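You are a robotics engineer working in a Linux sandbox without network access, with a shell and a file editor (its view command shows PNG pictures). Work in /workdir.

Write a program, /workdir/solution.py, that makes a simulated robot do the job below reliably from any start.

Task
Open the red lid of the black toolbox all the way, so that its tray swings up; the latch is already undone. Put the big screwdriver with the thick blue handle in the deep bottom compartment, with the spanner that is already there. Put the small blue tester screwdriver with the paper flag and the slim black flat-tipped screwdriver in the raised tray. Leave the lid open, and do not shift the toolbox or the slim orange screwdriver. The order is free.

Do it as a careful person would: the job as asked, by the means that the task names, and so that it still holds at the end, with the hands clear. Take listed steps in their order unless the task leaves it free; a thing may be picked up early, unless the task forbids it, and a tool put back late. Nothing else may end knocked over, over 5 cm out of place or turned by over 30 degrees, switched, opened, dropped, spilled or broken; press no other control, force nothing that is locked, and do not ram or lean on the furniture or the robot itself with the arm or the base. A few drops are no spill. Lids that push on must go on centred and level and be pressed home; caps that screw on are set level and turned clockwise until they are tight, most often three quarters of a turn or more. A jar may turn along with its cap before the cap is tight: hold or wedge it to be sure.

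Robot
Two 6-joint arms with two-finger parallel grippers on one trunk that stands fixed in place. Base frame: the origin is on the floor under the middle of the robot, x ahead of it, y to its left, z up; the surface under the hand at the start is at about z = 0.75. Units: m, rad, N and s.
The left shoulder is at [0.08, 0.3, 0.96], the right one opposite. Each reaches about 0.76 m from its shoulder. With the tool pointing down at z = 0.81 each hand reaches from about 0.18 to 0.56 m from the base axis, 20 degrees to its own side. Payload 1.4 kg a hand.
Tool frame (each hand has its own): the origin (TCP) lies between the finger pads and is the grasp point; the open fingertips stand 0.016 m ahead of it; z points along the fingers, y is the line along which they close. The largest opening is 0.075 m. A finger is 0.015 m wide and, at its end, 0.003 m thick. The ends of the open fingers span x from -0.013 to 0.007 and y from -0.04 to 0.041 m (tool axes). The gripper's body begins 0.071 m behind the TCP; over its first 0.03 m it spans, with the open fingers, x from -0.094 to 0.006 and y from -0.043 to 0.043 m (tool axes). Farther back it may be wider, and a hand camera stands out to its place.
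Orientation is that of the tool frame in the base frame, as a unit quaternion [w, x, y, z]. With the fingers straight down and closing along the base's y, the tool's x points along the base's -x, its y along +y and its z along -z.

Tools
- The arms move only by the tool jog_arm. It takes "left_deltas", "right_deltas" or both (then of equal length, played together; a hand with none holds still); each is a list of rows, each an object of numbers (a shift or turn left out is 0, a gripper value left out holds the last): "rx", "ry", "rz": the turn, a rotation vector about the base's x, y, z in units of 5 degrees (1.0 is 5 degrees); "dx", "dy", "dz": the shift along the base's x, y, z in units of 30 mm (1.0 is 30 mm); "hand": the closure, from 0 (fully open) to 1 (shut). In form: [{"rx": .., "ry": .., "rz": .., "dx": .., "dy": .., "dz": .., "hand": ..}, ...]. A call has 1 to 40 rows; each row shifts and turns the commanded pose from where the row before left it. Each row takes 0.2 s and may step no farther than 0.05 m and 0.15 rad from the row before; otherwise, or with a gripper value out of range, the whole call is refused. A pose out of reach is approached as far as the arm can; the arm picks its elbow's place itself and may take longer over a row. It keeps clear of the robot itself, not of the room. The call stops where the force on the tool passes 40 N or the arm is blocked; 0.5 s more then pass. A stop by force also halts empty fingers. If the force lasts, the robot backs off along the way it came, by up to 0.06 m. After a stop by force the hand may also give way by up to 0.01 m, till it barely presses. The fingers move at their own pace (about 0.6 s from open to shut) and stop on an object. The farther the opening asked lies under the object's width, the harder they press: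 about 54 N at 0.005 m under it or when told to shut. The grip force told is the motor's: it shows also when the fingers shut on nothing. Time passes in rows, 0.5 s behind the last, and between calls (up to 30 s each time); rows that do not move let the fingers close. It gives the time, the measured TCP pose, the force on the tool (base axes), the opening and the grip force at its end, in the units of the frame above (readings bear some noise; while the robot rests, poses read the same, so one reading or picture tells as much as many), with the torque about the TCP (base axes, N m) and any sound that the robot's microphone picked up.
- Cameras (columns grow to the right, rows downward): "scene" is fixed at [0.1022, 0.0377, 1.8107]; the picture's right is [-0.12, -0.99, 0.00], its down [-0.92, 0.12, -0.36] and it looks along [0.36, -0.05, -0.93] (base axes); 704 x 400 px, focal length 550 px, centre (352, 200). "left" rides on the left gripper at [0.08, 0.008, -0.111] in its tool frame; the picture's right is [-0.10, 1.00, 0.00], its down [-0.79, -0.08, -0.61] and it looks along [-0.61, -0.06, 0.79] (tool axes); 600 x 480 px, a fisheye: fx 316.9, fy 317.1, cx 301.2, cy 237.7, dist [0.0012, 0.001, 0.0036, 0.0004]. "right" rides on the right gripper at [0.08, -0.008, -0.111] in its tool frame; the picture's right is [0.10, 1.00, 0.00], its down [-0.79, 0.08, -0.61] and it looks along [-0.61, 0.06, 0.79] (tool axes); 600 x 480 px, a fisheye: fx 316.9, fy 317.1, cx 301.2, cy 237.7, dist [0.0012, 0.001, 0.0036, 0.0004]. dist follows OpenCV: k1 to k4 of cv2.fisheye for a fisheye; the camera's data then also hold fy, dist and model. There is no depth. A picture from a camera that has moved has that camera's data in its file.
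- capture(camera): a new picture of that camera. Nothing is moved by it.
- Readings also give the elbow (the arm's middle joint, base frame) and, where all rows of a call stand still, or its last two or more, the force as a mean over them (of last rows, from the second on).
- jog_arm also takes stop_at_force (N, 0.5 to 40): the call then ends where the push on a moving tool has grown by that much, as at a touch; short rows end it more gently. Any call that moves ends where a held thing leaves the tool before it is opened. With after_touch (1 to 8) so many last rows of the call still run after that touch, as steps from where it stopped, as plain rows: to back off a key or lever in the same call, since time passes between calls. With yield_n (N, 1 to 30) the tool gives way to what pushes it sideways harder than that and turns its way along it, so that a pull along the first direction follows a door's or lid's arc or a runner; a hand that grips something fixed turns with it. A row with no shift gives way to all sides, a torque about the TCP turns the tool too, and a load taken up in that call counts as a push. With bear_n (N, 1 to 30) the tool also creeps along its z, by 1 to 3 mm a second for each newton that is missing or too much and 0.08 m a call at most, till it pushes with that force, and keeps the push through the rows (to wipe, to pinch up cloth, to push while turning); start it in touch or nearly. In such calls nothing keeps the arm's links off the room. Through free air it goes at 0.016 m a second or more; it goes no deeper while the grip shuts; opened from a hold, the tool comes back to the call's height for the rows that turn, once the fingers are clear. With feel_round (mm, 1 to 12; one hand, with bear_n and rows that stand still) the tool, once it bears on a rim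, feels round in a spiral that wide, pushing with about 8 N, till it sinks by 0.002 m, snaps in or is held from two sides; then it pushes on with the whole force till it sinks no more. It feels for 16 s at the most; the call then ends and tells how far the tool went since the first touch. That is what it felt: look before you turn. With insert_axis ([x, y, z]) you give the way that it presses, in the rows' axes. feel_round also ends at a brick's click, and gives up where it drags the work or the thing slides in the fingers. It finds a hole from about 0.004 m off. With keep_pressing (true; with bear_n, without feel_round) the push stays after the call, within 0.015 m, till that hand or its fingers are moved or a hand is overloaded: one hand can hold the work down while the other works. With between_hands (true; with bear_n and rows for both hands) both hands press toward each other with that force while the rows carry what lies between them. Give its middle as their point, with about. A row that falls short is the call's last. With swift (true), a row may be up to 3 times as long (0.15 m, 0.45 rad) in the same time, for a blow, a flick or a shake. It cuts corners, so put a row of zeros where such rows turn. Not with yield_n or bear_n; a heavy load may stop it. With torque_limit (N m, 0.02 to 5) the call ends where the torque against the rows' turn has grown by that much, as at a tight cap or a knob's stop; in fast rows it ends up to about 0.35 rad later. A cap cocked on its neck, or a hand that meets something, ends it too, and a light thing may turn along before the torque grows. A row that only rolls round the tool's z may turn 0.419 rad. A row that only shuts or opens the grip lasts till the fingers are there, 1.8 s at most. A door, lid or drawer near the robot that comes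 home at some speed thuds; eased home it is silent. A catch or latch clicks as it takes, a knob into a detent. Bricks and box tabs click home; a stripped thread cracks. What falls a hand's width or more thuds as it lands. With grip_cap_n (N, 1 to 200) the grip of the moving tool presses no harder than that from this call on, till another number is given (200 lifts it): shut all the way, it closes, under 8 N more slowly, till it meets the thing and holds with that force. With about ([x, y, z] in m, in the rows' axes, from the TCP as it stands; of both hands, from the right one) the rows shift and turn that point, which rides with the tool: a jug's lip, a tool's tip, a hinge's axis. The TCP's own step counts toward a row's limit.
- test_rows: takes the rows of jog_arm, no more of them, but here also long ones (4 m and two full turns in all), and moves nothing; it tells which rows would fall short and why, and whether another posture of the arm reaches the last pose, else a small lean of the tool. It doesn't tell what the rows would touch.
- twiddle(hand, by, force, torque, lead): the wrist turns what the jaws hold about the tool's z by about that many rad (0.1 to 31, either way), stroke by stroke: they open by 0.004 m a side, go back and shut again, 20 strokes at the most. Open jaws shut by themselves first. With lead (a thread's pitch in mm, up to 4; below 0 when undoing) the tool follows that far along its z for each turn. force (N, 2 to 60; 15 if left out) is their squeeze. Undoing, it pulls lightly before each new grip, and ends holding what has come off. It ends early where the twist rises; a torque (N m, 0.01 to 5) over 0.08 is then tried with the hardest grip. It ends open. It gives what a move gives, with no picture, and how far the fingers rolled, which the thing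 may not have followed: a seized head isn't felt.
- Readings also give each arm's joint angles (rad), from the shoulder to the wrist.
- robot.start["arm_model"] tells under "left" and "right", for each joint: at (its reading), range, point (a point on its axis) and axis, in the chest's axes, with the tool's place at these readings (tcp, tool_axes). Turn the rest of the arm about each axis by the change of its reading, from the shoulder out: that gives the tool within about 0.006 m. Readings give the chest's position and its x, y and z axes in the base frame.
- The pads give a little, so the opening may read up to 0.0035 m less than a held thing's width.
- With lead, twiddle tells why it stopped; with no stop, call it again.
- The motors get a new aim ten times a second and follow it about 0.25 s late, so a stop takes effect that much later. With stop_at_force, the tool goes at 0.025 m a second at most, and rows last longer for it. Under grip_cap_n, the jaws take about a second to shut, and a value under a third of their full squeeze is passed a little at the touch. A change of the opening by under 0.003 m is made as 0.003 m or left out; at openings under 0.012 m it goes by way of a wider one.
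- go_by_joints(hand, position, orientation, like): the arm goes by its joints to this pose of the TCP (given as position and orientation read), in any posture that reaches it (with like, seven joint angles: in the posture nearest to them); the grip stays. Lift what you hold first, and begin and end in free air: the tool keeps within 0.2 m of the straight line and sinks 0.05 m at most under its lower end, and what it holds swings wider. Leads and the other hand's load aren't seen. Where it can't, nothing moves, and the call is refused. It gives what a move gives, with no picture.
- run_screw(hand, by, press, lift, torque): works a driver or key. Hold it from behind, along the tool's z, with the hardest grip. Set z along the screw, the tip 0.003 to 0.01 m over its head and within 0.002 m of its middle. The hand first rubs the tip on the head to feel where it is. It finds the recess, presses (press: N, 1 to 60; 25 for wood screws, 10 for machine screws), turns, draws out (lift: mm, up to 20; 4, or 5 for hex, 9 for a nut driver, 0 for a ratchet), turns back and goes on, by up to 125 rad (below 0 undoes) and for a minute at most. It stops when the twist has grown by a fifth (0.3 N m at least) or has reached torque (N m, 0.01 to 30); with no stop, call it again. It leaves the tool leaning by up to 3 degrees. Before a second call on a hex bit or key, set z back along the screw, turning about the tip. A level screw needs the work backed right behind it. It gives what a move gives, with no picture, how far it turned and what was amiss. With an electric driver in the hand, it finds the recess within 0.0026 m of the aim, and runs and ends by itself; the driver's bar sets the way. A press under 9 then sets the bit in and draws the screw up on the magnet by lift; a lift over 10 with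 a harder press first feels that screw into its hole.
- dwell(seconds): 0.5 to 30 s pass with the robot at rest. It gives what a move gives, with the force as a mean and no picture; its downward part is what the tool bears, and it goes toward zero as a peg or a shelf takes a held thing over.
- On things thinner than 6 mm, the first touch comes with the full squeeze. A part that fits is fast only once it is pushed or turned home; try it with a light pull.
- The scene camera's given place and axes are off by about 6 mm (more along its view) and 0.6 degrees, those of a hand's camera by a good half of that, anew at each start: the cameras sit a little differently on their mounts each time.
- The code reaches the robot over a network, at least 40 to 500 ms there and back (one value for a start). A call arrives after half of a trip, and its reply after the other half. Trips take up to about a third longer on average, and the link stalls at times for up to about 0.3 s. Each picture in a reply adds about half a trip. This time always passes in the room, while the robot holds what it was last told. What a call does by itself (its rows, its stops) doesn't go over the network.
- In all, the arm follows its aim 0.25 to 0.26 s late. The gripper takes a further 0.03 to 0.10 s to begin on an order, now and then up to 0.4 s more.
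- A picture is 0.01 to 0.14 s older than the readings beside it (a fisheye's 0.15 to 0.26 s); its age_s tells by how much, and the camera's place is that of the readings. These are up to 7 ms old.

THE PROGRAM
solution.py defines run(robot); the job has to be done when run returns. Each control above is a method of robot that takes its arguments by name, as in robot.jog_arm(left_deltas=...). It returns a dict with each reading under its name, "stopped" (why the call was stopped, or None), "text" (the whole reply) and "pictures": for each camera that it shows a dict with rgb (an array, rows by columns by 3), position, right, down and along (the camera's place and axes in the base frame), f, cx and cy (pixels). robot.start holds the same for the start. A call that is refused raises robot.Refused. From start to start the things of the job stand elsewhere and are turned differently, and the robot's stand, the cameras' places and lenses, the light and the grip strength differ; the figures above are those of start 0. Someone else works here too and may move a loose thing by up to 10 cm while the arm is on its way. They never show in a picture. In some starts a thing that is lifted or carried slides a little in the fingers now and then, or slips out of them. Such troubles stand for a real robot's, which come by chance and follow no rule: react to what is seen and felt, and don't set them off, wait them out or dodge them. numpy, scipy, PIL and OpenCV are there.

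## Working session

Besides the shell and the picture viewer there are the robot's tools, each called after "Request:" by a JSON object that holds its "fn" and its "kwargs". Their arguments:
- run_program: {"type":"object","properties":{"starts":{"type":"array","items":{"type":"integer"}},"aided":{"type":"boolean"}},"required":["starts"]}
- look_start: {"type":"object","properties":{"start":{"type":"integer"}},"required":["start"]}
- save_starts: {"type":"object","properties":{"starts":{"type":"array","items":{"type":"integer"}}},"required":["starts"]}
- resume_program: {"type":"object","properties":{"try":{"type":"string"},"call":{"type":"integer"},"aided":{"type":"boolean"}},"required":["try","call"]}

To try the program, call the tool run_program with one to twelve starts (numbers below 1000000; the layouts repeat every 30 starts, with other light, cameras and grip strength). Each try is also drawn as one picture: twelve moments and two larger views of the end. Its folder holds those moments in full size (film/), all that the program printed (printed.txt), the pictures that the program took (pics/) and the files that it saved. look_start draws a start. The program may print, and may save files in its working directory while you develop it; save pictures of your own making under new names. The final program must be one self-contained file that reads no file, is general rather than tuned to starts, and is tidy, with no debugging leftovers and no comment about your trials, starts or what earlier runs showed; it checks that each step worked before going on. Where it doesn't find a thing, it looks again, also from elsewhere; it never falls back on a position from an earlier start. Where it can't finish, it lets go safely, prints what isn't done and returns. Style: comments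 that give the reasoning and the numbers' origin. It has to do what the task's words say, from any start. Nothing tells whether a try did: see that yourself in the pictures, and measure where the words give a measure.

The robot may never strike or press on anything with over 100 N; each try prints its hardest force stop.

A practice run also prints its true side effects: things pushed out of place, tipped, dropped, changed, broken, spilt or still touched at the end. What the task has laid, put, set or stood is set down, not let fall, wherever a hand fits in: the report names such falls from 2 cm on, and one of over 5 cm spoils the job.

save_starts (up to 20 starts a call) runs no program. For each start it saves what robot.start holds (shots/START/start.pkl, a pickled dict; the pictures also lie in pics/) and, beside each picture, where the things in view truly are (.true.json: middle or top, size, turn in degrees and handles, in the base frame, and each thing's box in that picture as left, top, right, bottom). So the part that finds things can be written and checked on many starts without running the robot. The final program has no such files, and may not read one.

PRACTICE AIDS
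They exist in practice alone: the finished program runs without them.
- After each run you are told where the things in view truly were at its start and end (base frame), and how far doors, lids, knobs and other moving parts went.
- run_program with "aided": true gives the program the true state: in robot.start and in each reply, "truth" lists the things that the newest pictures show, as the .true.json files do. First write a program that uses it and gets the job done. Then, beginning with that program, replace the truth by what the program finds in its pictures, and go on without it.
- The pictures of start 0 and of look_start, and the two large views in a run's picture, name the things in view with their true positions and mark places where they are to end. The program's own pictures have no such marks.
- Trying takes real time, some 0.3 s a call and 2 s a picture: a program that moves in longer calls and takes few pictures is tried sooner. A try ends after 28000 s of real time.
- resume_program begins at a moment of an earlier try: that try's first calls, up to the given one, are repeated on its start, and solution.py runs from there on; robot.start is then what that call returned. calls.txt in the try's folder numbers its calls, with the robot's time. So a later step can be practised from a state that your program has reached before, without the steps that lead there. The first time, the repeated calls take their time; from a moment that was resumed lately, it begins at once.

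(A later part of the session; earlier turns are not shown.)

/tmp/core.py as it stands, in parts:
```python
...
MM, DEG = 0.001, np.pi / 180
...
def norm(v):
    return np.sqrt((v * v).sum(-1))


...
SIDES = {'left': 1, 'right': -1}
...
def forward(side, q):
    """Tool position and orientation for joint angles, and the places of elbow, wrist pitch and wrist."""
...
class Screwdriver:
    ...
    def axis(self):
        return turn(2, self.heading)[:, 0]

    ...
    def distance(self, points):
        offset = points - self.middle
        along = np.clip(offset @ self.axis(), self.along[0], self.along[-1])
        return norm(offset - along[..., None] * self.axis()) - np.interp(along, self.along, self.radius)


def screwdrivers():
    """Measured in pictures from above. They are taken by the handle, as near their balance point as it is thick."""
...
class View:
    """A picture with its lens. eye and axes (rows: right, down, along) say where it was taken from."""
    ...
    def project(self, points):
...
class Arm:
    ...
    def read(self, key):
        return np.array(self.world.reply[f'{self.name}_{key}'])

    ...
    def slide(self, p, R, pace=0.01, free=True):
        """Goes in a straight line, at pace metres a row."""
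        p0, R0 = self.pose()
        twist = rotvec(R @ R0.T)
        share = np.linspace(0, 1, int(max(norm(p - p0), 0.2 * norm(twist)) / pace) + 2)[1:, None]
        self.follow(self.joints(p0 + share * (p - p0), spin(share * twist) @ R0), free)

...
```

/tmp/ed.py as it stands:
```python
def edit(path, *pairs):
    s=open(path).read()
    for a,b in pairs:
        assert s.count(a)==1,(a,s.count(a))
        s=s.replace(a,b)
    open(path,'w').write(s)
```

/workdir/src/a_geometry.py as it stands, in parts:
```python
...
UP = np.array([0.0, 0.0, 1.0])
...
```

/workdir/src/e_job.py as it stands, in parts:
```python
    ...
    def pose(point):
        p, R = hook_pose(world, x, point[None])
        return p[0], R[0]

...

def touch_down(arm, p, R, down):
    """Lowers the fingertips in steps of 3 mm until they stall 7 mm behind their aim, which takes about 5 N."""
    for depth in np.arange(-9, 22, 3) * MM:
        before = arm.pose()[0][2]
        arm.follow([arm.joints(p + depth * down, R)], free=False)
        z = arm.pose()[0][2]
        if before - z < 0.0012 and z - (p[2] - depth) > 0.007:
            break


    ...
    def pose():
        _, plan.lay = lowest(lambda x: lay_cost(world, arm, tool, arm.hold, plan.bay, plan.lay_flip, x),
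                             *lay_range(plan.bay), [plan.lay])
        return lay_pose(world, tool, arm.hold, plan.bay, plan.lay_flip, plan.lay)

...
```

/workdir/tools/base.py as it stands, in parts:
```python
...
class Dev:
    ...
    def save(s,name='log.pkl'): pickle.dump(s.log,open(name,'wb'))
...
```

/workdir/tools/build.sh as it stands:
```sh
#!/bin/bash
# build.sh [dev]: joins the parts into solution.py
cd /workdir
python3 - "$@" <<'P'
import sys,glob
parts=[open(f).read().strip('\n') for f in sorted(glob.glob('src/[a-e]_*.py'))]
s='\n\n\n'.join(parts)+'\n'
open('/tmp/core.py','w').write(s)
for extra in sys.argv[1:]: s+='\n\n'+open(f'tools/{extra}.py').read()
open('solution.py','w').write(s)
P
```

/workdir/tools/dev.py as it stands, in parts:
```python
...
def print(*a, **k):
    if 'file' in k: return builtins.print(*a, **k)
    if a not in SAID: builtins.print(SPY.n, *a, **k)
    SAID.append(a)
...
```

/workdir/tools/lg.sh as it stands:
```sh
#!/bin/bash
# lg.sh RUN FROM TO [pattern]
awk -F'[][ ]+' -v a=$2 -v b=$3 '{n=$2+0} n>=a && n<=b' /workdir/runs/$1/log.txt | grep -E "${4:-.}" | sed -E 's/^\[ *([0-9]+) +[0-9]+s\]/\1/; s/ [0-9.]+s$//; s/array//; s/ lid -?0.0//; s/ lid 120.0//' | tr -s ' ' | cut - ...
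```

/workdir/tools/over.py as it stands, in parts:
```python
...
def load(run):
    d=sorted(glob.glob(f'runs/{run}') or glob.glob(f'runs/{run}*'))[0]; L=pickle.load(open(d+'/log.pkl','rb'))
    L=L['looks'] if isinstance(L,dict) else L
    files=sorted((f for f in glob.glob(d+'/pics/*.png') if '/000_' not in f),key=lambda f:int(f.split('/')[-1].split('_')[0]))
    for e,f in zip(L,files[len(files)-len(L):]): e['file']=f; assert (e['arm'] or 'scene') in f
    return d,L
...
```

```bash
cd /workdir; W=170 tools/lg.sh 025_start45 0 120 'fit scene|HOOK|PLAN'; W=170 tools/lg.sh 025_start45 10 36
```

```text
9 fit scene open=False good 101 share 0.94 box [528.5 149.2 0. ]
9 fit scene open=True good 10 share 0.04 box [379.8 157.7 -0. ]
9 HOOK right [-0. 0. 87. 90.]
36 fit scene open=False good 7 share 0.09 box [696.1 137.6 -3.1]
36 fit scene open=False good 0 share 0.00 box [535.9 144.7 0.3]
36 fit scene open=True good 190 share 0.83 box [534.4 148.4 -1. ]
36 fit scene open=True good 188 share 0.82 box [534.5 148.4 -1. ]
36 PLAN the big blue screwdriver: left cost 5.2 flips 01 grasp [ 4.4 -12.7 0.1] bottom [-16.4 -2. 12. 0.2 4.5 0.1]
61 fit scene open=False good 7 share 0.09 box [694.9 136.9 -2.1]
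61 fit scene open=False good 0 share 0.00 box [536.6 145.2 -1. ]
61 fit scene open=True good 190 share 0.82 box [533.9 145.9 -0.8]
61 fit scene open=True good 189 share 0.82 box [534. 146. -0.9]
61 PLAN the slim black screwdriver: left cost 3.7 flips 00 grasp [-11.7 -2.5 -1.8] tray [ 74.6 -22.3 9.4 4.6 2.8 -15.2]
84 fit scene open=False good 42 share 0.40 box [665.6 133.2 -0.2]
84 fit scene open=False good 0 share 0.00 box [539.4 143.3 -1. ]
84 fit scene open=True good 185 share 0.81 box [539.3 143.3 -1. ]
84 fit scene open=True good 186 share 0.81 box [539.2 143.2 -1. ]
84 PLAN the blue tester: right cost 10.5 flips 11 grasp [42. 1.9 4.6] tray [ 99.4 -40. 13.5 6.8 0.4 43.8]
110 fit scene open=False good 7 share 0.09 box [690.8 130.6 -2. ]
110 fit scene open=False good 0 share 0.00 box [538.4 139.1 -0.8]
110 fit scene open=True good 185 share 0.82 box [538.2 139.9 -1. ]
110 fit scene open=True good 183 share 0.81 box [538.2 139.9 -1. ]
10 right rows 33 to [-149.1 -30.4 283.4] off [ 0.3 2.9 -1.6] [0.2 0. 0.4] F [-1.5 -1.1 -1.2] w 75.0
11 fit right open=False good 165 share 0.96 box [538.5 147.1 0.4] tcp [-155.9 -25.3 278.8] moved [-7.1 2.2 -3. ] err [ 3.7 4.7 5.1 -6.1 -29.7 -3.7]
12 opening 75.0 -> 75.0 force 0.2
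12 route rows 14 room 34
13 right rows 14 to [-137.5 -7. 138.2] off [ 0.7 -1.1 1.2] [ 0.1 -0.1 -0.2] F [1.4 1.1 0.8] w 75.0
14 right rows 1 to [-137.5 -7. 138.2] off [-0.2 -0.1 -0.4] [-0.1 -0.1 0. ] F [-1.2 -2.2 2.1] w 75.0
15 fit right open=False good 160 share 0.92 box [535.6 145.3 0.3] tcp [-134.1 -4.4 137.3] moved [ 3.6 2.7 -0.4] err [ 3. 5.5 -2.6 6.3 -27.3 -12.4]
16 right rows 4 to [-102.5 -7. 129.2] off [ 0. -0.9 0. ] [0. 0.1 0.1] F [-3.3 -3.7 4.5] w 75.0
17 fit right open=False good 155 share 0.89 box [535.7 144.7 0.3] tcp [-103.7 -7.4 129.3] moved [-1.2 0.5 0. ] err [ 4.9 3.3 1.6 5.7 -27.7 -13.7]
18 fit right open=False good 156 share 0.89 box [535.9 144.7 0.3] tcp [-103.8 -7.5 129.3] moved [-0.1 -0.1 0. ] err [ 4.8 3.4 1.8 4.8 -27.7 -13.3]
19 right rows 1 to [-102.5 -7. 129.2] off [-1. -0.8 0.2] [-0. -0. 0.] F [-2.1 -2.7 3. ] w 75.0
20 right rows 1 to [-102.5 -7. 129.2] off [-0.5 -0. -1.6] [-0. -0. 0.] F [-3.3 -3.7 3.5] w 75.0
21 right rows 1 to [-102.5 -7. 129.2] off [-0.5 0.4 0.4] [ 0.1 -0.1 0. ] F [ 1.6 2.7 -1.6] w 75.0
22 right rows 2 to [-93. -7. 129.2] off [ 0.7 -0.3 2. ] [ 0.1 -0.1 0. ] F [-0.3 -1.1 0.2] w 75.0
23 right rows 2 to [-83.5 -7. 129.2] off [ 0.5 -0.1 1. ] [ 0.1 -0.1 -0.2] F [-2.2 -3.3 2.4] w 75.0
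24 right rows 2 to [-83.4 -7. 138.3] off [-0.7 0.5 -4.4] [-0.3 0.2 0.1] F [ 1.1 2.4 -3.5] w 75.0
25 right rows 3 to [-82.7 -7. 148.5] off [-0.6 -0.6 -8.5] [-1.5 0.8 0.2] F [ 1.8 2.3 -3.4] w 75.0
26 right rows 4 to [-80.3 -7. 163.6] off [-0.2 -0.4 -5.6] [-0.9 0.6 -0.2] F [ 0.1 -0.2 -3.1] w 75.0
27 right rows 4 to [-74.7 -7. 183.1] off [-1.1 -0.6 -5.7] [-1. 0.4 0.1] F [-0.6 0.7 -2.6] w 75.0
28 right rows 5 to [-64. -7. 206.2] off [-0.9 -0.7 -3.3] [-0.5 0.6 0.2] F [-1. 1. -2.7] w 75.0
29 right rows 5 to [-49.4 -7. 227.1] off [ 1. -0.1 0.4] [ 0.2 -0.2 -0.2] F [-0.5 -1. -2.1] w 75.0
30 right rows 4 to [-31.4 -7. 245. ] off [-0.2 1.1 0.4] [ 0.4 -0.2 0.1] F [-0.6 0.5 -2.7] w 75.0
31 right rows 3 to [ -2.5 -7. 245.2] off [-1.7 1.7 16.5] [ 2.2 -1.5 0.1] F [-4.5 -4.4 2.2] w 74.9
32 right rows 5 to [ 47.5 5. 245.2] off [ 0.2 -0.8 0.4] [ 0.3 -0. -0.4] F [-4.9 -5.6 1.5] w 75.0
33 right rows 6 to [112.5 5. 235.2] off [ 1.8 -0.2 0.1] [ 0.1 -0. 0.1] F [-6.7 -7.3 1.5] w 75.0
34 right rows 15 to [-62.5 -7. 245.2] off [ 0.8 -1. -0.5] [-0.1 -0.1 -0.1] F [ 3.5 4.3 -2. ] w 75.0
34 route rows 39 room 49
35 right rows 39 to [-388.8 -772.6 209.9] off [0.1 1. 2.6] [-0.2 -0.3 -0.4] F [ 0.3 1.1 -2.5] w 75.0
36 fit scene open=False good 7 share 0.09 box [696.1 137.6 -3.1]
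36 fit scene open=False good 0 share 0.00 box [535.9 144.7 0.3]
36 fit scene open=True good 190 share 0.83 box [534.4 148.4 -1. ]
36 fit scene open=True good 188 share 0.82 box [534.5 148.4 -1. ]
36 spot scene big blue s table 0.79 (([445.8, 426.4, 762.5]), 269) 
36 spot scene slim black table 0.82 (([526.8, 427. , 755.2]), 113) 
36 spot scene blue teste table 0.63 (([551.6, -76.9, 757. ]), 269) 
36 spot scene orange scr table 0.48 (([ 599.8, -251.4, 755.2]), 1) 
36 spot scene big blue s table 0.79 (([445.8, 426.4, 762.5]), 269) 
36 spot scene blue teste table 0.63 (([551.6, -76.9, 757. ]), 269) 
36 spot scene orange scr table 0.48 (([ 599.8, -251.4, 755.2]), 1) 
36 spot scene blue teste table 0.63 (([551.6, -76.9, 757. ]), 269) 
36 spot scene orange scr table 0.48 (([ 599.8, -251.4, 755.2]), 1) 
36 spot scene orange scr table 0.48 (([ 599.8, -251.4, 755.2]), 1) 
36 PLAN the big blue screwdriver: left cost 5.2 flips 01 grasp [ 4.4 -12.7 0.1] bottom [-16.4 -2. 12. 0.2 4.5 0.1]
36 view cost 0.0
36 route rows 21 room 153
```

```bash
cd /workdir; W=200 tools/lg.sh 025_start17 57 64; python - <<'EOF'
import pickle,numpy as np
np.set_printoptions(precision=3,suppress=True,linewidth=200)
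d=pickle.load(open('runs/025_start17/log.pkl','rb'))
for m in d['moves']:
    if 43<=m['n']<=47 or 58<=m['n']<=64: print(m['n'],m['rows'] if len(m['rows'])<6 else len(m['rows']),m['before'],m.get('after'),m.get('force'),m.get('width'))
EOF
sed -n 44,50p runs/025_start17/calls.txt | cut -c1-400; ls runs/025_start17/ runs/025_start17/film; cat /tmp/s2.py
```

```text
57 left rows 1 to [-75.8 393.7 23.9] off [-0.4 0.9 -0.2] [-0.1 0.2 0.1] F [-1.3 0.7 1.7] w 45.4
58 left rows 1 to [-75.9 393.2 20.9] off [-0.4 1.2 0.6] [-0.1 0.2 0.1] F [0.8 1.7 1.8] w 45.4
59 left rows 1 to [-75.9 392.7 17.9] off [-0.2 1.6 0.2] [-0.1 0.2 0.1] F [1. 0.9 2.1] w 45.4
60 left rows 1 to [-75.9 392.2 14.9] off [0. 2.1 1.6] [-0. 0. -0.] F [-0.7 1.7 4.6] w 45.4
61 left rows 1 to [-75.9 391.7 11.9] off [0. 2.6 4.5] [-0. 0. -0.] F [-1. 1. 5.2] w 45.4
62 left rows 1 to [-75.9 391.2 8.9] off [0.3 3.3 7.4] [-0.1 0.1 0.2] F [-0.9 2.3 6.7] w 45.4
62 touch [ 0.2 1.8 -1.6]
64 opening 0.0 -> 25.9 force 53.4
43 [{'dx': 0.0019045363364815031, 'dy': 0.019303140534238095, 'dz': -0.09853369998255035, 'rx': 0.027116788320340274, 'ry': 0.0005475294885842834, 'rz': -0.04001353555323493}, {'dz': 0.0}] [ 0.08   0.592  1.908 -0.266 -0.015 -0.214] [ 0.083  0.593  1.909 -0.27  -0.021 -0.216] [-1.9 -1.9  2.8] 0.045
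44 [{'dx': -0.003253292300623804, 'dy': 0.05112692029217344, 'dz': -0.09814171900695372, 'rx': 0.07059673337497292, 'ry': 0.005827254139171518, 'rz': 0.050542428104584036}, {'dz': 0.0}] [ 0.083  0.593  1.909 -0.27  -0.021 -0.216] [ 0.084  0.595  1.914 -0.283 -0.023 -0.216] [-5.  -0.3  7.5] 0.045
45 [{'dx': 0.14077976599074504, 'dy': 0.03750986703966823, 'dz': -0.012923537000068357, 'rx': 0.026537962873529615, 'ry': -0.11325318519398221, 'rz': 0.01380691286664291}, {'dz': 0.0}] [ 0.084  0.595  1.914 -0.283 -0.023 -0.216] [ 0.085  0.595  1.914 -0.283 -0.024 -0.218] [-8.7 -0.9  9.1] 0.045
46 [{'dz': np.float64(-0.009771156154475406), 'hand': 0.45333333333333325}, {'dz': np.float64(-0.009771156154475406), 'hand': 0.5066666666666666}, {'dz': np.float64(-0.009771156154475406), 'hand': 0.5599999999999999}, {'dz': np.float64(-0.009771156154475406), 'hand': 0.6133333333333333}] [ 0.085  0.595  1.914 -0.283 -0.024 -0.218] None None None
47 38 [ 0.084  0.6    1.913 -0.294 -0.035 -0.218] [1.296 0.306 1.294 1.205 0.009 0.036] [ 0.6  1.2 -1.2] 0.0295
58 [{'dx': -0.002314841600871883, 'dy': -0.015658307316548013, 'dz': -0.10042519956845464, 'rx': 0.0016241244171285383, 'ry': 0.0011216169910793494, 'rz': 0.0027354856550900267}, {'dz': 0.0}] [ 0.195  0.633  1.734 -0.035 -0.274 -0.064] [ 0.195  0.639  1.735 -0.043 -0.274 -0.064] [0.8 1.7 1.8] 0.0454
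59 [{'dx': -0.002429436071547479, 'dy': -0.012456951833084151, 'dz': -0.10104040773761444, 'rx': 0.0031349046426259954, 'ry': 0.004467840636088965, 'rz': 0.017721572218620318}, {'dz': 0.0}] [ 0.195  0.639  1.735 -0.043 -0.274 -0.064] [ 0.194  0.649  1.736 -0.053 -0.274 -0.063] [1.  0.9 2.1] 0.0454
60 [{'dx': -0.002254087755539554, 'dy': -0.01571298696725528, 'dz': -0.10036897199573089, 'rx': 0.0019140083834299827, 'ry': 0.0007529034169065219, 'rz': 0.0013896246310025335}, {'dz': 0.0}] [ 0.194  0.649  1.736 -0.053 -0.274 -0.063] [ 0.194  0.654  1.737 -0.061 -0.274 -0.065] [-0.7  1.7  4.6] 0.0454
61 [{'dx': -0.0021032726737442906, 'dy': -0.0165070823067807, 'dz': -0.10011382556216106, 'rx': 0.0006215660813682892, 'ry': 0.00022348154446934253, 'rz': -0.00014643108121291926}, {'dz': 0.0}] [ 0.194  0.654  1.737 -0.061 -0.274 -0.065] [ 0.194  0.654  1.737 -0.061 -0.274 -0.065] [-1.   1.   5.2] 0.0454
62 [{'dx': -0.0019379110106021447, 'dy': -0.016305104234654033, 'dz': -0.10002556459201006, 'rx': 0.0008116921278048953, 'ry': 6.147375632047714e-05, 'rz': -1.715507118104571e-05}, {'dz': 0.0}] [ 0.194  0.654  1.737 -0.061 -0.274 -0.065] [ 0.195  0.655  1.737 -0.062 -0.273 -0.061] [-0.9  2.3  6.7] 0.0454
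63 [{'dz': np.float64(-0.01132327315068729), 'hand': 0.44933333333333325}, {'dz': np.float64(-0.01132327315068729), 'hand': 0.504}, {'dz': np.float64(-0.01132327315068729), 'hand': 0.5586666666666666}, {'dz': np.float64(-0.01132327315068729), 'hand': 0.6133333333333333}] [ 0.195  0.655  1.737 -0.062 -0.273 -0.061] [ 0.188  0.659  1.748 -0.097 -0.261 -0.058] [-5.1 -1.   6.3] 0.0292
64 [{'hand': 1.0}] [ 0.188  0.659  1.748 -0.097 -0.261 -0.058] [ 0.186  0.66   1.748 -0.101 -0.258 -0.057] [-3.4 -0.1  5.4] 0.0259
44 93.6 s jog_arm
45 94.9 s jog_arm
46 96.5 s jog_arm
47 105.8 s jog_arm
48 106.1 s capture
49 115.6 s jog_arm
50 115.9 s capture
runs/025_start17/:
calls.txt
film
film.png
log.pkl
log.txt
pics
printed.txt
solution.py

runs/025_start17/film:
00_0s.png
01_17s.png
02_39s.png
03_57s.png
04_77s.png
05_95s.png
06_127s.png
07_153s.png
08_184s.png
09_225s.png
10_266s.png
11_284s.png
import sys; sys.path.insert(0,'tools')
from over import *
for d in sys.argv[1:]:
    M=pickle.load(open(d+'/log.pkl','rb'))['moves']; o=[]
    for m in M:
        if m['rows'][-1].get('hand')==1 and 'after' in m:
            s=SIDES[m['arm']]; p,R,_=forward(s,m['before']); P,Q,_=forward(s,m['after'])
            o.append(f"{m['n']}: lean {np.arcsin(R[2,1])/DEG:.0f} dz {(P-p)[2]/MM:.1f} w {m['width']/MM:.1f};")
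    print(d[5:],*o)
```

View /workdir/runs/025_start17/film/05_95s.png

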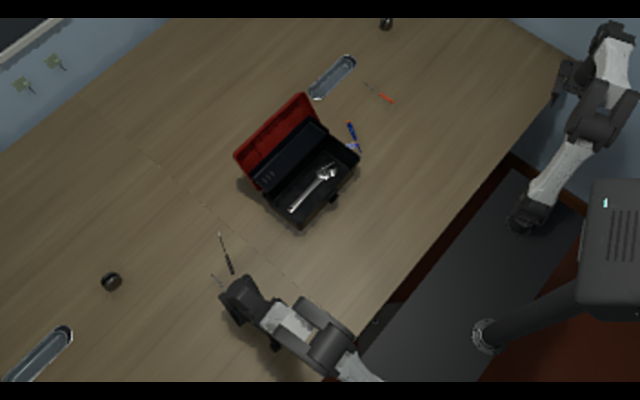

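```bash
cd /workdir; python - <<'EOF'
import pickle,glob,numpy as np
exec(open('/tmp/core.py').read())
np.set_printoptions(precision=1,suppress=True,linewidth=200)
for f in sorted(glob.glob('runs/02[2-5]*/log.pkl')):
    M=pickle.load(open(f,'rb'))['moves']; out=[]
    for i,m in enumerate(M):
        if len(m['rows'])==4 and 'hand' in m['rows'][0]:
            s=SIDES[m['arm']]; p,R,_=forward(s,m['before'])
            after=m.get('after',M[i+1]['before']); P,Q,_=forward(s,after)
            out.append(f"w{75*(1-m['rows'][-1]['hand']):.0f} ln{np.arcsin(R[2,1])/DEG:.0f} pt{np.arcsin(R[2,0])/DEG:.0f} F{norm(M[i-1]['force']):.0f}>{norm(m['force']) if 'force' in m else -1:.0f}>{norm(M[i+1]['force']):.0f} d{(P-p)@R/MM}")
    print(f[5:-8],' | '.join(out))
EOF
```

```text
022_start3 
022_start31 
022_start37 
022_start4 
022_start48 
022_start5 
023_start10 w29 ln2 pt-8 F7>6>7 d[-0.9  3.6  0.3] | w18 ln5 pt-11 F6>4>6 d[-0.2 -2.5  0.3]
023_start11 w29 ln-3 pt-19 F6>5>5 d[-0.6  5.9  0.6] | w14 ln17 pt9 F10>4>5 d[-1.1  0.7  2.4] | w18 ln-9 pt-5 F5>4>7 d[-2.5 -2.6  1.2]
023_start13 w29 ln-12 pt-33 F12>4>4 d[-1.6 -3.5  3.7] | w18 ln3 pt6 F6>8>7 d[-0.4 -2.2  0.4]
023_start14 w29 ln-6 pt-18 F7>7>5 d[-1.8  1.5  1.5] | w14 ln9 pt2 F7>6>8 d[-0.1 -0.9  1. ] | w18 ln2 pt-28 F5>5>6 d[-2.9 -4.   1.6]
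023_start8 w29 ln-12 pt-8 F4>4>4 d[-3.6  2.3  2.1] | w14 ln-3 pt-36 F9>6>5 d[-1.7  2.2  2.1] | w18 ln-6 pt-22 F6>6>6 d[0.9 1.7 0.5]
023_start9 w29 ln-4 pt-2 F9>10>10 d[ 0.6 -3.8  0.6] | w14 ln6 pt19 F7>6>5 d[1.6 1.7 2.6] | w18 ln5 pt-4 F8>5>8 d[ 0.6 -2.3  0.7]
024_start15 w29 ln-11 pt-5 F7>4>5 d[1.1 3.3 1.1] | w14 ln-2 pt12 F6>7>8 d[-0.2  3.   0.4]
024_start23 w29 ln-2 pt0 F6>7>8 d[-0.2  1.9  0.1] | w29 ln-14 pt-31 F7>8>6 d[-2.7 -1.7  4. ] | w14 ln-2 pt-15 F7>6>10 d[-0.4  1.7 -0.1] | w14 ln7 pt3 F5>5>5 d[-0.1 -2.2  0.4] | w18 ln-13 pt-7 F10>6>4 d[ 1.1 -1.9  1.6]
024_start38 w29 ln1 pt2 F6>7>7 d[-0.3 -1.5 -0. ] | w29 ln-1 pt-27 F6>5>5 d[-0.8 -0.9  0.3] | w14 ln-3 pt-27 F7>6>5 d[-3.6  3.1  2.7] | w18 ln-1 pt-33 F6>4>5 d[-0.3  1.2  0.5]
024_start40 w29 ln-1 pt-16 F6>6>6 d[-1.   3.5  0.8] | w14 ln-21 pt-27 F6>8>4 d[0.3 0.9 2.5] | w18 ln5 pt-10 F8>10>9 d[ 0.7 -5.7  0.6]
024_start43 w29 ln3 pt-39 F11>11>11 d[ 0.5 -3.8  0.8] | w14 ln1 pt-30 F6>9>6 d[-0.4 -1.8  0.8] | w18 ln5 pt6 F6>7>6 d[-0.5 -2.3  0.6]
024_start49 w29 ln5 pt-17 F5>5>4 d[-0.6  0.4  0.3] | w29 ln-19 pt-37 F8>4>6 d[ 2.2 -4.1  2.3] | w14 ln2 pt-22 F8>4>7 d[-1.7  0.4  0.6] | w14 ln-1 pt6 F6>6>6 d[0.3 1.5 0.3] | w18 ln-4 pt-26 F8>6>6 d[-3.5  0.3  2.4]
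025_start12 w29 ln-2 pt-26 F7>8>7 d[0.5 4.5 0. ] | w14 ln13 pt-21 F4>5>4 d[ 1.4 -0.2  1.5] | w18 ln-3 pt-35 F9>10>9 d[0.4 3.7 0.6]
025_start16 w29 ln-12 pt-15 F9>5>5 d[-4.5 -1.6  2.9] | w14 ln-4 pt-39 F5>13>4 d[0.1 1.4 0.9] | w18 ln3 pt-25 F8>10>10 d[ 0.6 -5.4  0.1]
025_start17 w29 ln7 pt-38 F13>-1>2 d[-1.3 -1.9  1.6] | w29 ln-11 pt-34 F7>8>6 d[-0.7 -0.3  3. ] | w14 ln-6 pt-30 F5>4>4 d[-1.8  2.   1.7] | w18 ln10 pt-23 F7>5>7 d[-2.4  1.1  2. ]
025_start20 w29 ln25 pt-21 F8>9>4 d[0.1 2.8 5.6] | w14 ln5 pt-36 F12>8>5 d[-1.9  2.4  2.1] | w18 ln4 pt-4 F5>6>6 d[-2.  -3.1  0.6]
025_start21 w29 ln-10 pt-14 F7>6>6 d[-0.   4.4  0.9] | w14 ln-13 pt15 F9>3>4 d[-1.1 -2.6  2.2] | w18 ln5 pt-22 F10>10>10 d[-0.4 -3.3  0.6]
025_start45 w29 ln-13 pt-4 F7>5>4 d[0.6 3.2 1.2] | w14 ln-2 pt12 F6>6>7 d[0.2 1.5 0.3] | w18 ln1 pt-44 F5>6>7 d[-0.3 -3.7  0.9]
```

```bash
cd /workdir; ls runs/025_start17/pics | grep png | head -30; cat tools/ov.py | head -40
```

```text
000_left.png
000_right.png
000_scene.png
004_left.png
009_right.png
012_scene.png
015_left.png
019_left.png
022_left.png
023_left.png
044_scene.png
049_left.png
064_scene.png
067_left.png
071_left.png
086_left.png
089_left.png
091_left.png
098_scene.png
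102_left.png
116_left.png
119_left.png
121_left.png
127_scene.png
129_right.png
133_right.png
148_right.png
151_right.png
153_right.png
159_scene.png
"""ov.py RUN:n ...: overlays from several runs"""
import sys; sys.path.insert(0,'tools')
from over import *
ims=[]
for a in sys.argv[1:]:
    run,n=a.split(':'); d,L=load(run); e=min(L,key=lambda e:abs(e['n']-int(n)))
    im=draw(*restore(d,e)); cv2.putText(im,f"{run} {e['n']}",(5,15),0,0.5,(255,255,0)); ims.append(im)
sheet(ims,cols=2)
```

```bash
cd /workdir; python - <<'EOF'
from PIL import Image
import numpy as np
a=[Image.open(f'runs/025_start17/pics/{n}.png').convert('RGB') for n in ('049_left','067_left')]
im=Image.new('RGB',(1200,480)); im.paste(a[0],(0,0)); im.paste(a[1],(600,0))
x=np.asarray(im).astype(float); x=(255*(x/255)**0.7).astype(np.uint8); Image.fromarray(x).save('pics/a.png')
EOF
```

```text
(no output)
```

View /workdir/pics/a.png

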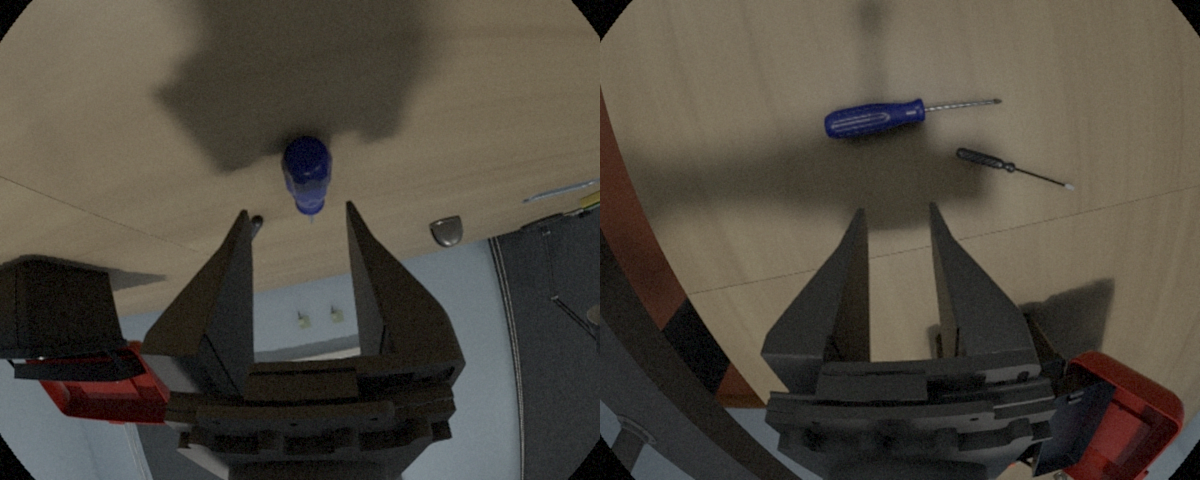

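```bash
cd /workdir; cat > /tmp/e3.py <<'EOF'
exec(open('/tmp/ed.py').read())
edit('src/e_job.py',
("""        touch_down(arm, p, R, down)
""","""        touch_down(arm, p, R, down)
        if tool.thickness > 0.02:                       # a thick one is had without scraping the table
            p = p + 0.002 * UP
            arm.slide(arm.pose()[0] + 0.002 * UP, R)
"""))
EOF
python /tmp/e3.py; tools/build.sh dev
```

```text
(no output)
```

Request:
{"fn": "run_program", "kwargs": {"starts": [22,26,27,28,29,30]}}

```text
start 22: the program ran to its end; ended at 236 s after 112 calls; force stops 0; side effects: none; picture: runs/026_start22/film.png
truly, at the start (base frame, m): toolbox lid middle [0.589, 0.052, 0.871], turned to -0.0 degrees (shut 0.0, open 120.0); big cross-head screwdriver middle [0.5, 0.328, 0.76], turned -90.0 degrees; mains tester screwdriver middle [0.671, -0.176, 0.756], turned -1.0 degrees; toolbox tray inside top [0.596, 0.027, 0.834], turned -90.0 degrees; slim flat screwdriver middle [0.609, 0.327, 0.755], turned -41.0 degrees; toolbox latch middle [0.512, 0.052, 0.81], turned to 160.0 degrees (shut 0.0, open 160.0); slim cross-head screwdriver middle [0.658, -0.348, 0.755], turned 0.0 degrees; toolbox middle [0.586, 0.052, 0.797], turned -90.0 degrees; toolbox handle middle [0.618, 0.052, 0.88], turned to -0.0 degrees (shut 0.0, open 90.0); tester flag label middle [0.689, -0.196, 0.754], turned to 4.0 degrees (shut 0.0, open 170.0)
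truly, at the end (base frame, m): toolbox lid middle [0.724, 0.052, 0.897], turned to 120.0 degrees (shut 0.0, open 120.0); big cross-head screwdriver middle [0.555, 0.054, 0.763], turned -101.0 degrees; toolbox bottom top [0.578, 0.052, 0.754], turned -90.0 degrees; mains tester screwdriver middle [0.676, 0.023, 0.868], turned 101.0 degrees; toolbox tray inside top [0.671, 0.027, 0.862], turned -90.0 degrees; slim flat screwdriver middle [0.692, 0.04, 0.867], turned -91.0 degrees
truly, parts that move: toolbox lid turns from 0 (shut) to 120 (open) degrees: -0 at the start, -0 to 120 on the way, 120 at the end; toolbox latch turns from 0 (shut) to 160 (open) degrees: 160 at the start, 160 to 160 on the way, 160 at the end; toolbox handle turns from 0 (shut) to 90 (open) degrees: -0 at the start, -0 to -0 on the way, 0 at the end; tester flag label turns from 0 (shut) to 170 (open) degrees: 4 at the start, -35.7 to 4.1 on the way, -35.7 at the end; toolbox tray turns from 0 (shut) to 120 (open) degrees: 120 at the start, 120 to 120 on the way, 120 at the end; right tray link turns from 0 (shut) to 120 (open) degrees: 120 at the start, 120 to 120 on the way, 120 at the end; left tray link turns from 0 (shut) to 120 (open) degrees: 120 at the start, 120 to 120 on the way, 120 at the end
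112 Done: the lid is open and the screwdrivers are in their places.
112 END cpu 27

start 26: the program ran to its end; ended at 212 s after 112 calls; force stops 0; side effects: none; picture: runs/026_start26/film.png
truly, at the start (base frame, m): toolbox lid middle [0.589, 0.101, 0.871], turned to -0.0 degrees (shut 0.0, open 120.0); big cross-head screwdriver middle [0.521, 0.367, 0.76], turned -147.0 degrees; mains tester screwdriver middle [0.51, -0.076, 0.756], turned -13.0 degrees; toolbox tray inside top [0.596, 0.076, 0.834], turned -90.0 degrees; slim flat screwdriver middle [0.67, 0.344, 0.755], turned -49.0 degrees; toolbox latch middle [0.512, 0.101, 0.81], turned to 160.0 degrees (shut 0.0, open 160.0); tester flag label middle [0.523, -0.099, 0.754], turned to 4.0 degrees (shut 0.0, open 170.0); slim cross-head screwdriver middle [0.658, -0.299, 0.755], turned 0.0 degrees; toolbox middle [0.586, 0.101, 0.797], turned -90.0 degrees; toolbox handle middle [0.618, 0.101, 0.88], turned to -0.0 degrees (shut 0.0, open 90.0)
truly, at the end (base frame, m): toolbox lid middle [0.724, 0.101, 0.897], turned to 120.0 degrees (shut 0.0, open 120.0); big cross-head screwdriver middle [0.568, 0.092, 0.768], turned -87.0 degrees; toolbox bottom top [0.578, 0.101, 0.754], turned -90.0 degrees; mains tester screwdriver middle [0.667, 0.083, 0.868], turned -93.0 degrees; toolbox tray inside top [0.671, 0.076, 0.862], turned -90.0 degrees; slim flat screwdriver middle [0.681, 0.076, 0.867], turned -99.0 degrees
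truly, parts that move: toolbox lid turns from 0 (shut) to 120 (open) degrees: -0 at the start, -0 to 120 on the way, 120 at the end; toolbox latch turns from 0 (shut) to 160 (open) degrees: 160 at the start, 160 to 160 on the way, 160 at the end; tester flag label turns from 0 (shut) to 170 (open) degrees: 4 at the start, -73.6 to 4.1 on the way, -73.6 at the end; toolbox handle turns from 0 (shut) to 90 (open) degrees: -0 at the start, -0 to 0.1 on the way, 0.1 at the end; left tray link turns from 0 (shut) to 120 (open) degrees: 120 at the start, 120 to 120 on the way, 120 at the end; toolbox tray turns from 0 (shut) to 120 (open) degrees: 120 at the start, 120 to 120 on the way, 120 at the end; right tray link turns from 0 (shut) to 120 (open) degrees: 120 at the start, 120 to 120 on the way, 120 at the end
112 Done: the lid is open and the screwdrivers are in their places.
112 END cpu 26

start 27: the program ran to its end; ended at 315 s after 146 calls; force stops 0; side effects: none; picture: runs/026_start27/film.png
truly, at the start (base frame, m): toolbox lid middle [0.552, -0.1, 0.871], turned to -0.0 degrees (shut 0.0, open 120.0); big cross-head screwdriver middle [0.526, 0.182, 0.76], turned 105.0 degrees; mains tester screwdriver middle [0.659, -0.411, 0.756], turned -15.0 degrees; toolbox tray inside top [0.559, -0.125, 0.834], turned -90.0 degrees; slim flat screwdriver middle [0.669, 0.128, 0.755], turned -9.0 degrees; toolbox latch middle [0.475, -0.1, 0.81], turned to 160.0 degrees (shut 0.0, open 160.0); toolbox middle [0.549, -0.1, 0.797], turned -90.0 degrees; toolbox handle middle [0.581, -0.1, 0.88], turned to -0.0 degrees (shut 0.0, open 90.0); slim cross-head screwdriver middle [0.621, -0.5, 0.755], turned 0.0 degrees; tester flag label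 middle [0.671, -0.435, 0.754], turned to 4.0 degrees (shut 0.0, open 170.0)
truly, at the end (base frame, m): toolbox lid middle [0.687, -0.1, 0.897], turned to 120.0 degrees (shut 0.0, open 120.0); big cross-head screwdriver middle [0.525, -0.075, 0.763], turned 90.0 degrees; toolbox bottom top [0.541, -0.1, 0.754], turned -90.0 degrees; mains tester screwdriver middle [0.634, -0.135, 0.868], turned 96.0 degrees; toolbox tray inside top [0.634, -0.125, 0.862], turned -90.0 degrees; slim flat screwdriver middle [0.648, -0.108, 0.866], turned -88.0 degrees
truly, parts that move: toolbox lid turns from 0 (shut) to 120 (open) degrees: -0 at the start, -0 to 120 on the way, 120 at the end; toolbox latch turns from 0 (shut) to 160 (open) degrees: 160 at the start, 160 to 160 on the way, 160 at the end; toolbox handle turns from 0 (shut) to 90 (open) degrees: -0 at the start, -0 to -0 on the way, 0 at the end; tester flag label turns from 0 (shut) to 170 (open) degrees: 4 at the start, -18 to 4.1 on the way, -18 at the end; left tray link turns from 0 (shut) to 120 (open) degrees: 120 at the start, 120 to 120 on the way, 120 at the end; toolbox tray turns from 0 (shut) to 120 (open) degrees: 120 at the start, 120 to 120 on the way, 120 at the end; right tray link turns from 0 (shut) to 120 (open) degrees: 120 at the start, 120 to 120 on the way, 120 at the end
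146 Done: the lid is open and the screwdrivers are in their places.
146 END cpu 44

start 28: the program ran to its end; ended at 272 s after 141 calls; force stops 0; side effects: none; picture: runs/026_start28/film.png
truly, at the start (base frame, m): toolbox lid middle [0.589, -0.02, 0.871], turned to -0.0 degrees (shut 0.0, open 120.0); big cross-head screwdriver middle [0.562, 0.184, 0.76], turned 165.0 degrees; mains tester screwdriver middle [0.564, -0.307, 0.756], turned -163.0 degrees; toolbox tray inside top [0.596, -0.045, 0.834], turned -90.0 degrees; slim flat screwdriver middle [0.585, 0.312, 0.755], turned -38.0 degrees; tester flag label middle [0.541, -0.294, 0.754], turned to 4.0 degrees (shut 0.0, open 170.0); slim cross-head screwdriver middle [0.658, -0.42, 0.755], turned 0.0 degrees; toolbox latch middle [0.512, -0.02, 0.81], turned to 160.0 degrees (shut 0.0, open 160.0); toolbox middle [0.586, -0.02, 0.797], turned -90.0 degrees; toolbox handle middle [0.618, -0.02, 0.88], turned to -0.0 degrees (shut 0.0, open 90.0)
truly, at the end (base frame, m): toolbox lid middle [0.724, -0.02, 0.897], turned to 120.0 degrees (shut 0.0, open 120.0); big cross-head screwdriver middle [0.566, -0.016, 0.77], turned 97.0 degrees; toolbox bottom top [0.578, -0.02, 0.754], turned -90.0 degrees; mains tester screwdriver middle [0.678, -0.042, 0.868], turned -95.0 degrees; toolbox tray inside top [0.671, -0.045, 0.862], turned -90.0 degrees; slim flat screwdriver middle [0.696, -0.044, 0.867], turned -93.0 degrees
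truly, parts that move: toolbox lid turns from 0 (shut) to 120 (open) degrees: -0 at the start, -0 to 120 on the way, 120 at the end; tester flag label turns from 0 (shut) to 170 (open) degrees: 4 at the start, -63.1 to 9.3 on the way, -63.1 at the end; toolbox latch turns from 0 (shut) to 160 (open) degrees: 160 at the start, 160 to 160 on the way, 160 at the end; toolbox handle turns from 0 (shut) to 90 (open) degrees: -0 at the start, -0 to -0 on the way, 0 at the end; toolbox tray turns from 0 (shut) to 120 (open) degrees: 120 at the start, 120 to 120 on the way, 120 at the end; left tray link turns from 0 (shut) to 120 (open) degrees: 120 at the start, 120 to 120 on the way, 120 at the end; right tray link turns from 0 (shut) to 120 (open) degrees: 120 at the start, 120 to 120 on the way, 120 at the end
141 Done: the lid is open and the screwdrivers are in their places.
141 END cpu 38

start 29: the program ran to its end; ended at 225 s after 118 calls; force stops 0; side effects: none; picture: runs/026_start29/film.png
truly, at the start (base frame, m): toolbox lid middle [0.539, 0.042, 0.871], turned to -0.0 degrees (shut 0.0, open 120.0); big cross-head screwdriver middle [0.476, 0.313, 0.76], turned 98.0 degrees; mains tester screwdriver middle [0.537, -0.251, 0.756], turned 59.0 degrees; toolbox tray inside top [0.546, 0.017, 0.834], turned -90.0 degrees; slim flat screwdriver middle [0.574, 0.323, 0.755], turned -54.0 degrees; tester flag label middle [0.563, -0.246, 0.754], turned to 4.0 degrees (shut 0.0, open 170.0); slim cross-head screwdriver middle [0.608, -0.358, 0.755], turned 0.0 degrees; toolbox latch middle [0.462, 0.042, 0.81], turned to 160.0 degrees (shut 0.0, open 160.0); toolbox handle middle [0.568, 0.042, 0.88], turned to -0.0 degrees (shut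 0.0, open 90.0); toolbox middle [0.536, 0.042, 0.797], turned -90.0 degrees; right cable port cover middle [0.8, -0.349, 0.738], turned -90.0 degrees
truly, at the end (base frame, m): toolbox lid middle [0.674, 0.042, 0.897], turned to 120.0 degrees (shut 0.0, open 120.0); big cross-head screwdriver middle [0.52, 0.063, 0.765], turned 78.0 degrees; toolbox bottom top [0.528, 0.042, 0.754], turned -90.0 degrees; mains tester screwdriver middle [0.629, 0.009, 0.868], turned 97.0 degrees; toolbox tray inside top [0.621, 0.017, 0.862], turned -90.0 degrees; slim flat screwdriver middle [0.61, 0.023, 0.867], turned -93.0 degrees
truly, parts that move: toolbox lid turns from 0 (shut) to 120 (open) degrees: -0 at the start, -0 to 120 on the way, 120 at the end; tester flag label turns from 0 (shut) to 170 (open) degrees: 4 at the start, 3.9 to 4.1 on the way, 3.9 at the end; toolbox latch turns from 0 (shut) to 160 (open) degrees: 160 at the start, 160 to 160 on the way, 160 at the end; toolbox handle turns from 0 (shut) to 90 (open) degrees: -0 at the start, -0 to -0 on the way, 0 at the end; toolbox tray turns from 0 (shut) to 120 (open) degrees: 120 at the start, 120 to 120 on the way, 120 at the end; right tray link turns from 0 (shut) to 120 (open) degrees: 120 at the start, 120 to 120 on the way, 120 at the end; left tray link turns from 0 (shut) to 120 (open) degrees: 120 at the start, 120 to 120 on the way, 120 at the end
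118 Done: the lid is open and the screwdrivers are in their places.
118 END cpu 30

start 30: the program ran to its end; ended at 253 s after 117 calls; force stops 0; side effects: none; picture: runs/026_start30/film.png
truly, at the start (base frame, m): toolbox lid middle [0.539, -0.033, 0.871], turned to -0.0 degrees (shut 0.0, open 120.0); big cross-head screwdriver middle [0.484, 0.204, 0.76], turned -2.0 degrees; mains tester screwdriver middle [0.473, -0.285, 0.756], turned -125.0 degrees; toolbox tray inside top [0.546, -0.058, 0.834], turned -90.0 degrees; slim flat screwdriver middle [0.571, 0.314, 0.755], turned 85.0 degrees; tester flag label middle [0.446, -0.289, 0.754], turned to 4.0 degrees (shut 0.0, open 170.0); slim cross-head screwdriver middle [0.608, -0.433, 0.755], turned 0.0 degrees; toolbox latch middle [0.462, -0.033, 0.81], turned to 160.0 degrees (shut 0.0, open 160.0); toolbox handle middle [0.568, -0.033, 0.88], turned to -0.0 degrees (shut 0.0, open 90.0); toolbox middle [0.536, -0.033, 0.797], turned -90.0 degrees
truly, at the end (base frame, m): toolbox lid middle [0.674, -0.033, 0.897], turned to 120.0 degrees (shut 0.0, open 120.0); big cross-head screwdriver middle [0.517, -0.02, 0.768], turned -86.0 degrees; toolbox bottom top [0.528, -0.033, 0.754], turned -90.0 degrees; mains tester screwdriver middle [0.616, -0.052, 0.868], turned -92.0 degrees; toolbox tray inside top [0.621, -0.058, 0.862], turned -90.0 degrees; slim flat screwdriver middle [0.629, -0.04, 0.867], turned -97.0 degrees; steel parts dish middle [0.38, 0.94, 0.762], turned -90.0 degrees
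truly, parts that move: toolbox lid turns from 0 (shut) to 120 (open) degrees: -0 at the start, -0 to 120 on the way, 120 at the end; tester flag label turns from 0 (shut) to 170 (open) degrees: 4 at the start, -55.7 to 4.1 on the way, -55.7 at the end; toolbox latch turns from 0 (shut) to 160 (open) degrees: 160 at the start, 160 to 160 on the way, 160 at the end; toolbox handle turns from 0 (shut) to 90 (open) degrees: -0 at the start, -0 to -0 on the way, 0 at the end; left tray link turns from 0 (shut) to 120 (open) degrees: 120 at the start, 120 to 120 on the way, 120 at the end; toolbox tray turns from 0 (shut) to 120 (open) degrees: 120 at the start, 120 to 120 on the way, 120 at the end; right tray link turns from 0 (shut) to 120 (open) degrees: 120 at the start, 120 to 120 on the way, 120 at the end
117 Done: the lid is open and the screwdrivers are in their places.
117 END cpu 30
```

```bash
cd /workdir; cat > tools/moved.py <<'EOF'
"""moved.py RUNS: tools that changed their place on the table between surveys; widths while held"""
import pickle,sys,numpy as np
for d in sys.argv[1:]:
    D=pickle.load(open(d+'/log.pkl','rb')); last={}; out=[]
    for e in D['looks']:
        for k,(m,h,b) in enumerate(e['tools']):
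            if e['tool']==k or b not in (None,'table'): last.pop(k,None)
            elif b=='table':
                if k in last and np.linalg.norm(m-last[k][0])>0.02: out.append(f"{e['n']}: tool {k} {1000*np.linalg.norm(m-last[k][0]):.0f}mm")
                last[k]=(m,h)
    w=[]; cur=[]
    for m in D['moves']:
        if m['held'] and 'width' in m and 'hand' not in m['rows'][0]: cur.append(m['width'])
        elif cur: w.append(f'{1000*np.ptp(cur):.1f}'); cur=[]
    print(d[5:],*out,'| dw',*w)
EOF
python tools/moved.py runs/02[2-6]*
```

```text
022_start3 | dw 0.0 0.0 0.0
022_start31 13: tool 0 22mm 13: tool 1 22mm 13: tool 2 22mm 13: tool 3 22mm 34: tool 3 253mm | dw 0.0 0.0 0.0
022_start37 41: tool 3 635mm | dw 0.0 0.0 0.0 0.0
022_start4 | dw 0.4 0.0 0.0
022_start48 38: tool 3 42mm 64: tool 3 63mm 86: tool 3 24mm | dw 0.0 0.0 0.0
022_start5 | dw 0.0 0.0 0.0
023_start10 35: tool 1 40mm 66: tool 1 41mm 69: tool 1 40mm | dw 0.0 0.0
023_start11 | dw 0.0 0.2 0.0
023_start13 72: tool 1 974mm 72: tool 3 753mm | dw 0.2 0.2
023_start14 | dw 0.0 0.0 0.3
023_start8 | dw 0.2 0.0 0.0
023_start9 | dw 0.0 0.0 0.0
024_start15 | dw 0.0 0.0
024_start23 | dw 0.1 0.0 0.0 0.0 0.1
024_start38 43: tool 3 994mm 68: tool 3 999mm | dw 0.2 0.4 0.0 0.0
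024_start40 35: tool 1 65mm 79: tool 1 306mm | dw 0.0 0.0 0.0
024_start43 | dw 0.3 0.0 0.3
024_start49 | dw 0.0 0.0 0.0 0.0 0.0
025_start12 15: tool 2 25mm 15: tool 3 26mm | dw 0.0 0.4 0.0
025_start16 | dw 0.2 0.1 0.0
025_start17 | dw 0.0 0.0 0.0
025_start20 | dw 0.0 0.0 0.0
025_start21 | dw 0.0 0.0 0.0
025_start45 | dw 0.0 0.0 0.0
026_start22 | dw 0.1 0.0 0.0
026_start26 | dw 0.0 0.0 0.0
026_start27 | dw 0.0 0.0 0.0 0.0
026_start28 | dw 0.0 0.0 0.0 0.0
026_start29 | dw 0.0 0.0 0.0
026_start30 | dw 0.0 0.0 0.0
```

```bash
cd /workdir; tools/lg.sh 024_start38 0 200 'spot scene orange' | uniq; echo; for r in runs/02[4-6]*; do echo $r $(grep 'spot scene orange' $r/log.txt | awk '{for(i=1;i<=NF;i++) if($i=="table") print $(i+1)}' | uniq | tr '\n' ' '); done
```

```text
9 spot scene orange scr table 0.58 (([ 609. , -422.9, 755.2]), 1) 
40 spot scene orange scr table 0.47 (([214.3, 470.1, 755.2]), 79) 
66 spot scene orange scr table 0.59 (([ 623.7, -437.7, 755.2]), 1) 
98 spot scene orange scr table 0.58 (([ 615.1, -445.5, 755.2]), 0) 
123 spot scene orange scr table 0.59 (([ 616.8, -448.6, 755.2]), 0) 
151 spot scene orange scr table 0.58 (([ 600.2, -456.8, 755.2]), -1) 

runs/024_start15 0.63
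runs/024_start23 0.45 0.44 0.46
runs/024_start38 0.58 0.47 0.59 0.58 0.59 0.58
runs/024_start40 0.62 0.63 0.62
runs/024_start43 0.56 0.54 0.56 0.57 0.56
runs/024_start49 0.70 0.69 0.68 0.69
runs/025_start12 0.70 0.69 0.70 0.69
runs/025_start16 0.40 0.43 0.41 0.42 0.40 0.41
runs/025_start17 0.51 0.53 0.51
runs/025_start20 0.53 0.52 0.53 0.52
runs/025_start21 0.50
runs/025_start45 0.46 0.48
runs/026_start22 0.30 0.23 0.40 0.35 0.31 0.30 0.35 0.32
runs/026_start26 0.39 0.40 0.35
runs/026_start27 0.65 0.64 0.65 0.64 0.65 0.64
runs/026_start28 0.46 0.45 0.47 0.46
runs/026_start29 0.73
runs/026_start30 0.58 0.56 0.57 0.59
```

```bash
cd /workdir; ls tools; cat > /tmp/o1.py <<'EOF'
import pickle,json,glob
exec(open('/tmp/core.py').read())
np.set_printoptions(precision=2,suppress=True,linewidth=200)
L=pickle.load(open('tools/L.pkl','rb'))
rows=[]
for s in list(range(30))+list(range(900,940)):
    st=pickle.load(open(f'shots/{s}/start.pkl','rb')); v=View(st['pictures']['scene'],None)
    t=screwdrivers()[3]; c=np.array(L[s%30]['slim cross-head screwdriver']['centre']); h=c+[-0.035,0,0]
    px=v.project(h).astype(int)
    if not(10<px[0]<690 and 10<px[1]<390): print(s,'out'); continue
    patch=v.log[px[1]-9:px[1]+10,px[0]-9:px[0]+10].reshape(-1,3); bg=np.median(patch,0); k=np.argsort(-(patch[:,0]-patch[:,1]))[:8]
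    rows.append([s,*(patch[k].mean(0)-bg)])
rows=np.array(rows); d=rows[:,1:]
print('RGB',np.percentile(d,[5,25,50,75,95],axis=0)); print('R-G',np.sort(d[:,0]-d[:,1])); print('R-B',np.sort(d[:,0]-d[:,2]))
EOF
python /tmp/o1.py
```

```text
L.pkl
ba.py
base.py
build.sh
cal.py
cam.py
dev.py
e1.py
e2.py
e3.py
e4.py
e5.py
e6.py
e7.py
e8.py
fingers.py
fit.py
fit2.py
kin.py
lg.sh
mk.sh
mont.py
moved.py
ov.py
over.py
plans.py
plot.py
shape.py
shape2.py
shape3.py
truth_table.py
1 out
7 out
13 out
16 out
22 out
24 out
26 out
901 out
902 out
910 out
912 out
916 out
917 out
922 out
926 out
931 out
RGB [[-1.21 -1.23 -1.21]
 [ 0.27 -0.24 -0.43]
 [ 0.35 -0.17 -0.33]
 [ 0.43 -0.09 -0.22]
 [ 0.5   0.08  0.03]]
R-G [0.01 0.01 0.01 0.02 0.02 0.04 0.04 0.05 0.07 0.07 0.08 0.09 0.12 0.18 0.39 0.44 0.45 0.46 0.48 0.48 0.49 0.5  0.5  0.5  0.5  0.51 0.51 0.52 0.52 0.52 0.52 0.52 0.52 0.53 0.53 0.53 0.54 0.54 0.55
 0.55 0.55 0.55 0.55 0.55 0.56 0.56 0.57 0.57 0.58 0.58 0.59 0.61 0.62 0.64]
R-B [-0.   -0.    0.    0.02  0.02  0.03  0.04  0.04  0.07  0.08  0.08  0.08  0.2   0.33  0.48  0.51  0.53  0.58  0.6   0.61  0.62  0.62  0.63  0.63  0.65  0.65  0.65  0.65  0.66  0.66  0.67  0.69  0.72
  0.72  0.73  0.73  0.73  0.73  0.74  0.74  0.74  0.76  0.76  0.77  0.78  0.78  0.79  0.8   0.85  0.85  0.86  0.87  0.88  0.97]
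```

```bash
cd /workdir; cat > /tmp/o2.py <<'EOF'
import pickle
exec(open('/tmp/core.py').read())
L=pickle.load(open('tools/L.pkl','rb'))
NAMES=['big cross-head screwdriver','slim flat screwdriver','mains tester screwdriver','slim cross-head screwdriver']
out=[];o2=[]
for s in range(30):
    T=screwdrivers()
    for t,n in zip(T,NAMES): t.middle=np.r_[L[s][n]['centre'][:2],0]; t.heading=L[s][n]['yaw']*DEG
    pts=lambda t:t.middle+t.along[:,None]*t.axis()
    out.append(f"{s}:{T[3].distance(pts(T[2])).min()/MM:.0f}"); o2.append(f"{s}:{T[0].distance(pts(T[1])).min()/MM:.0f}")
print(*out); print(*o2)
EOF
python /tmp/o2.py
```

```text
0:139 1:145 2:116 3:151 4:43 5:35 6:97 7:144 8:106 9:109 10:91 11:50 12:81 13:108 14:61 15:105 16:100 17:147 18:178 19:124 20:151 21:145 22:167 23:61 24:171 25:93 26:205 27:78 28:112 29:60
0:48 1:202 2:50 3:66 4:122 5:199 6:54 7:111 8:39 9:226 10:36 11:185 12:97 13:99 14:60 15:42 16:51 17:43 18:94 19:118 20:49 21:201 22:49 23:40 24:38 25:86 26:35 27:54 28:92 29:67
```

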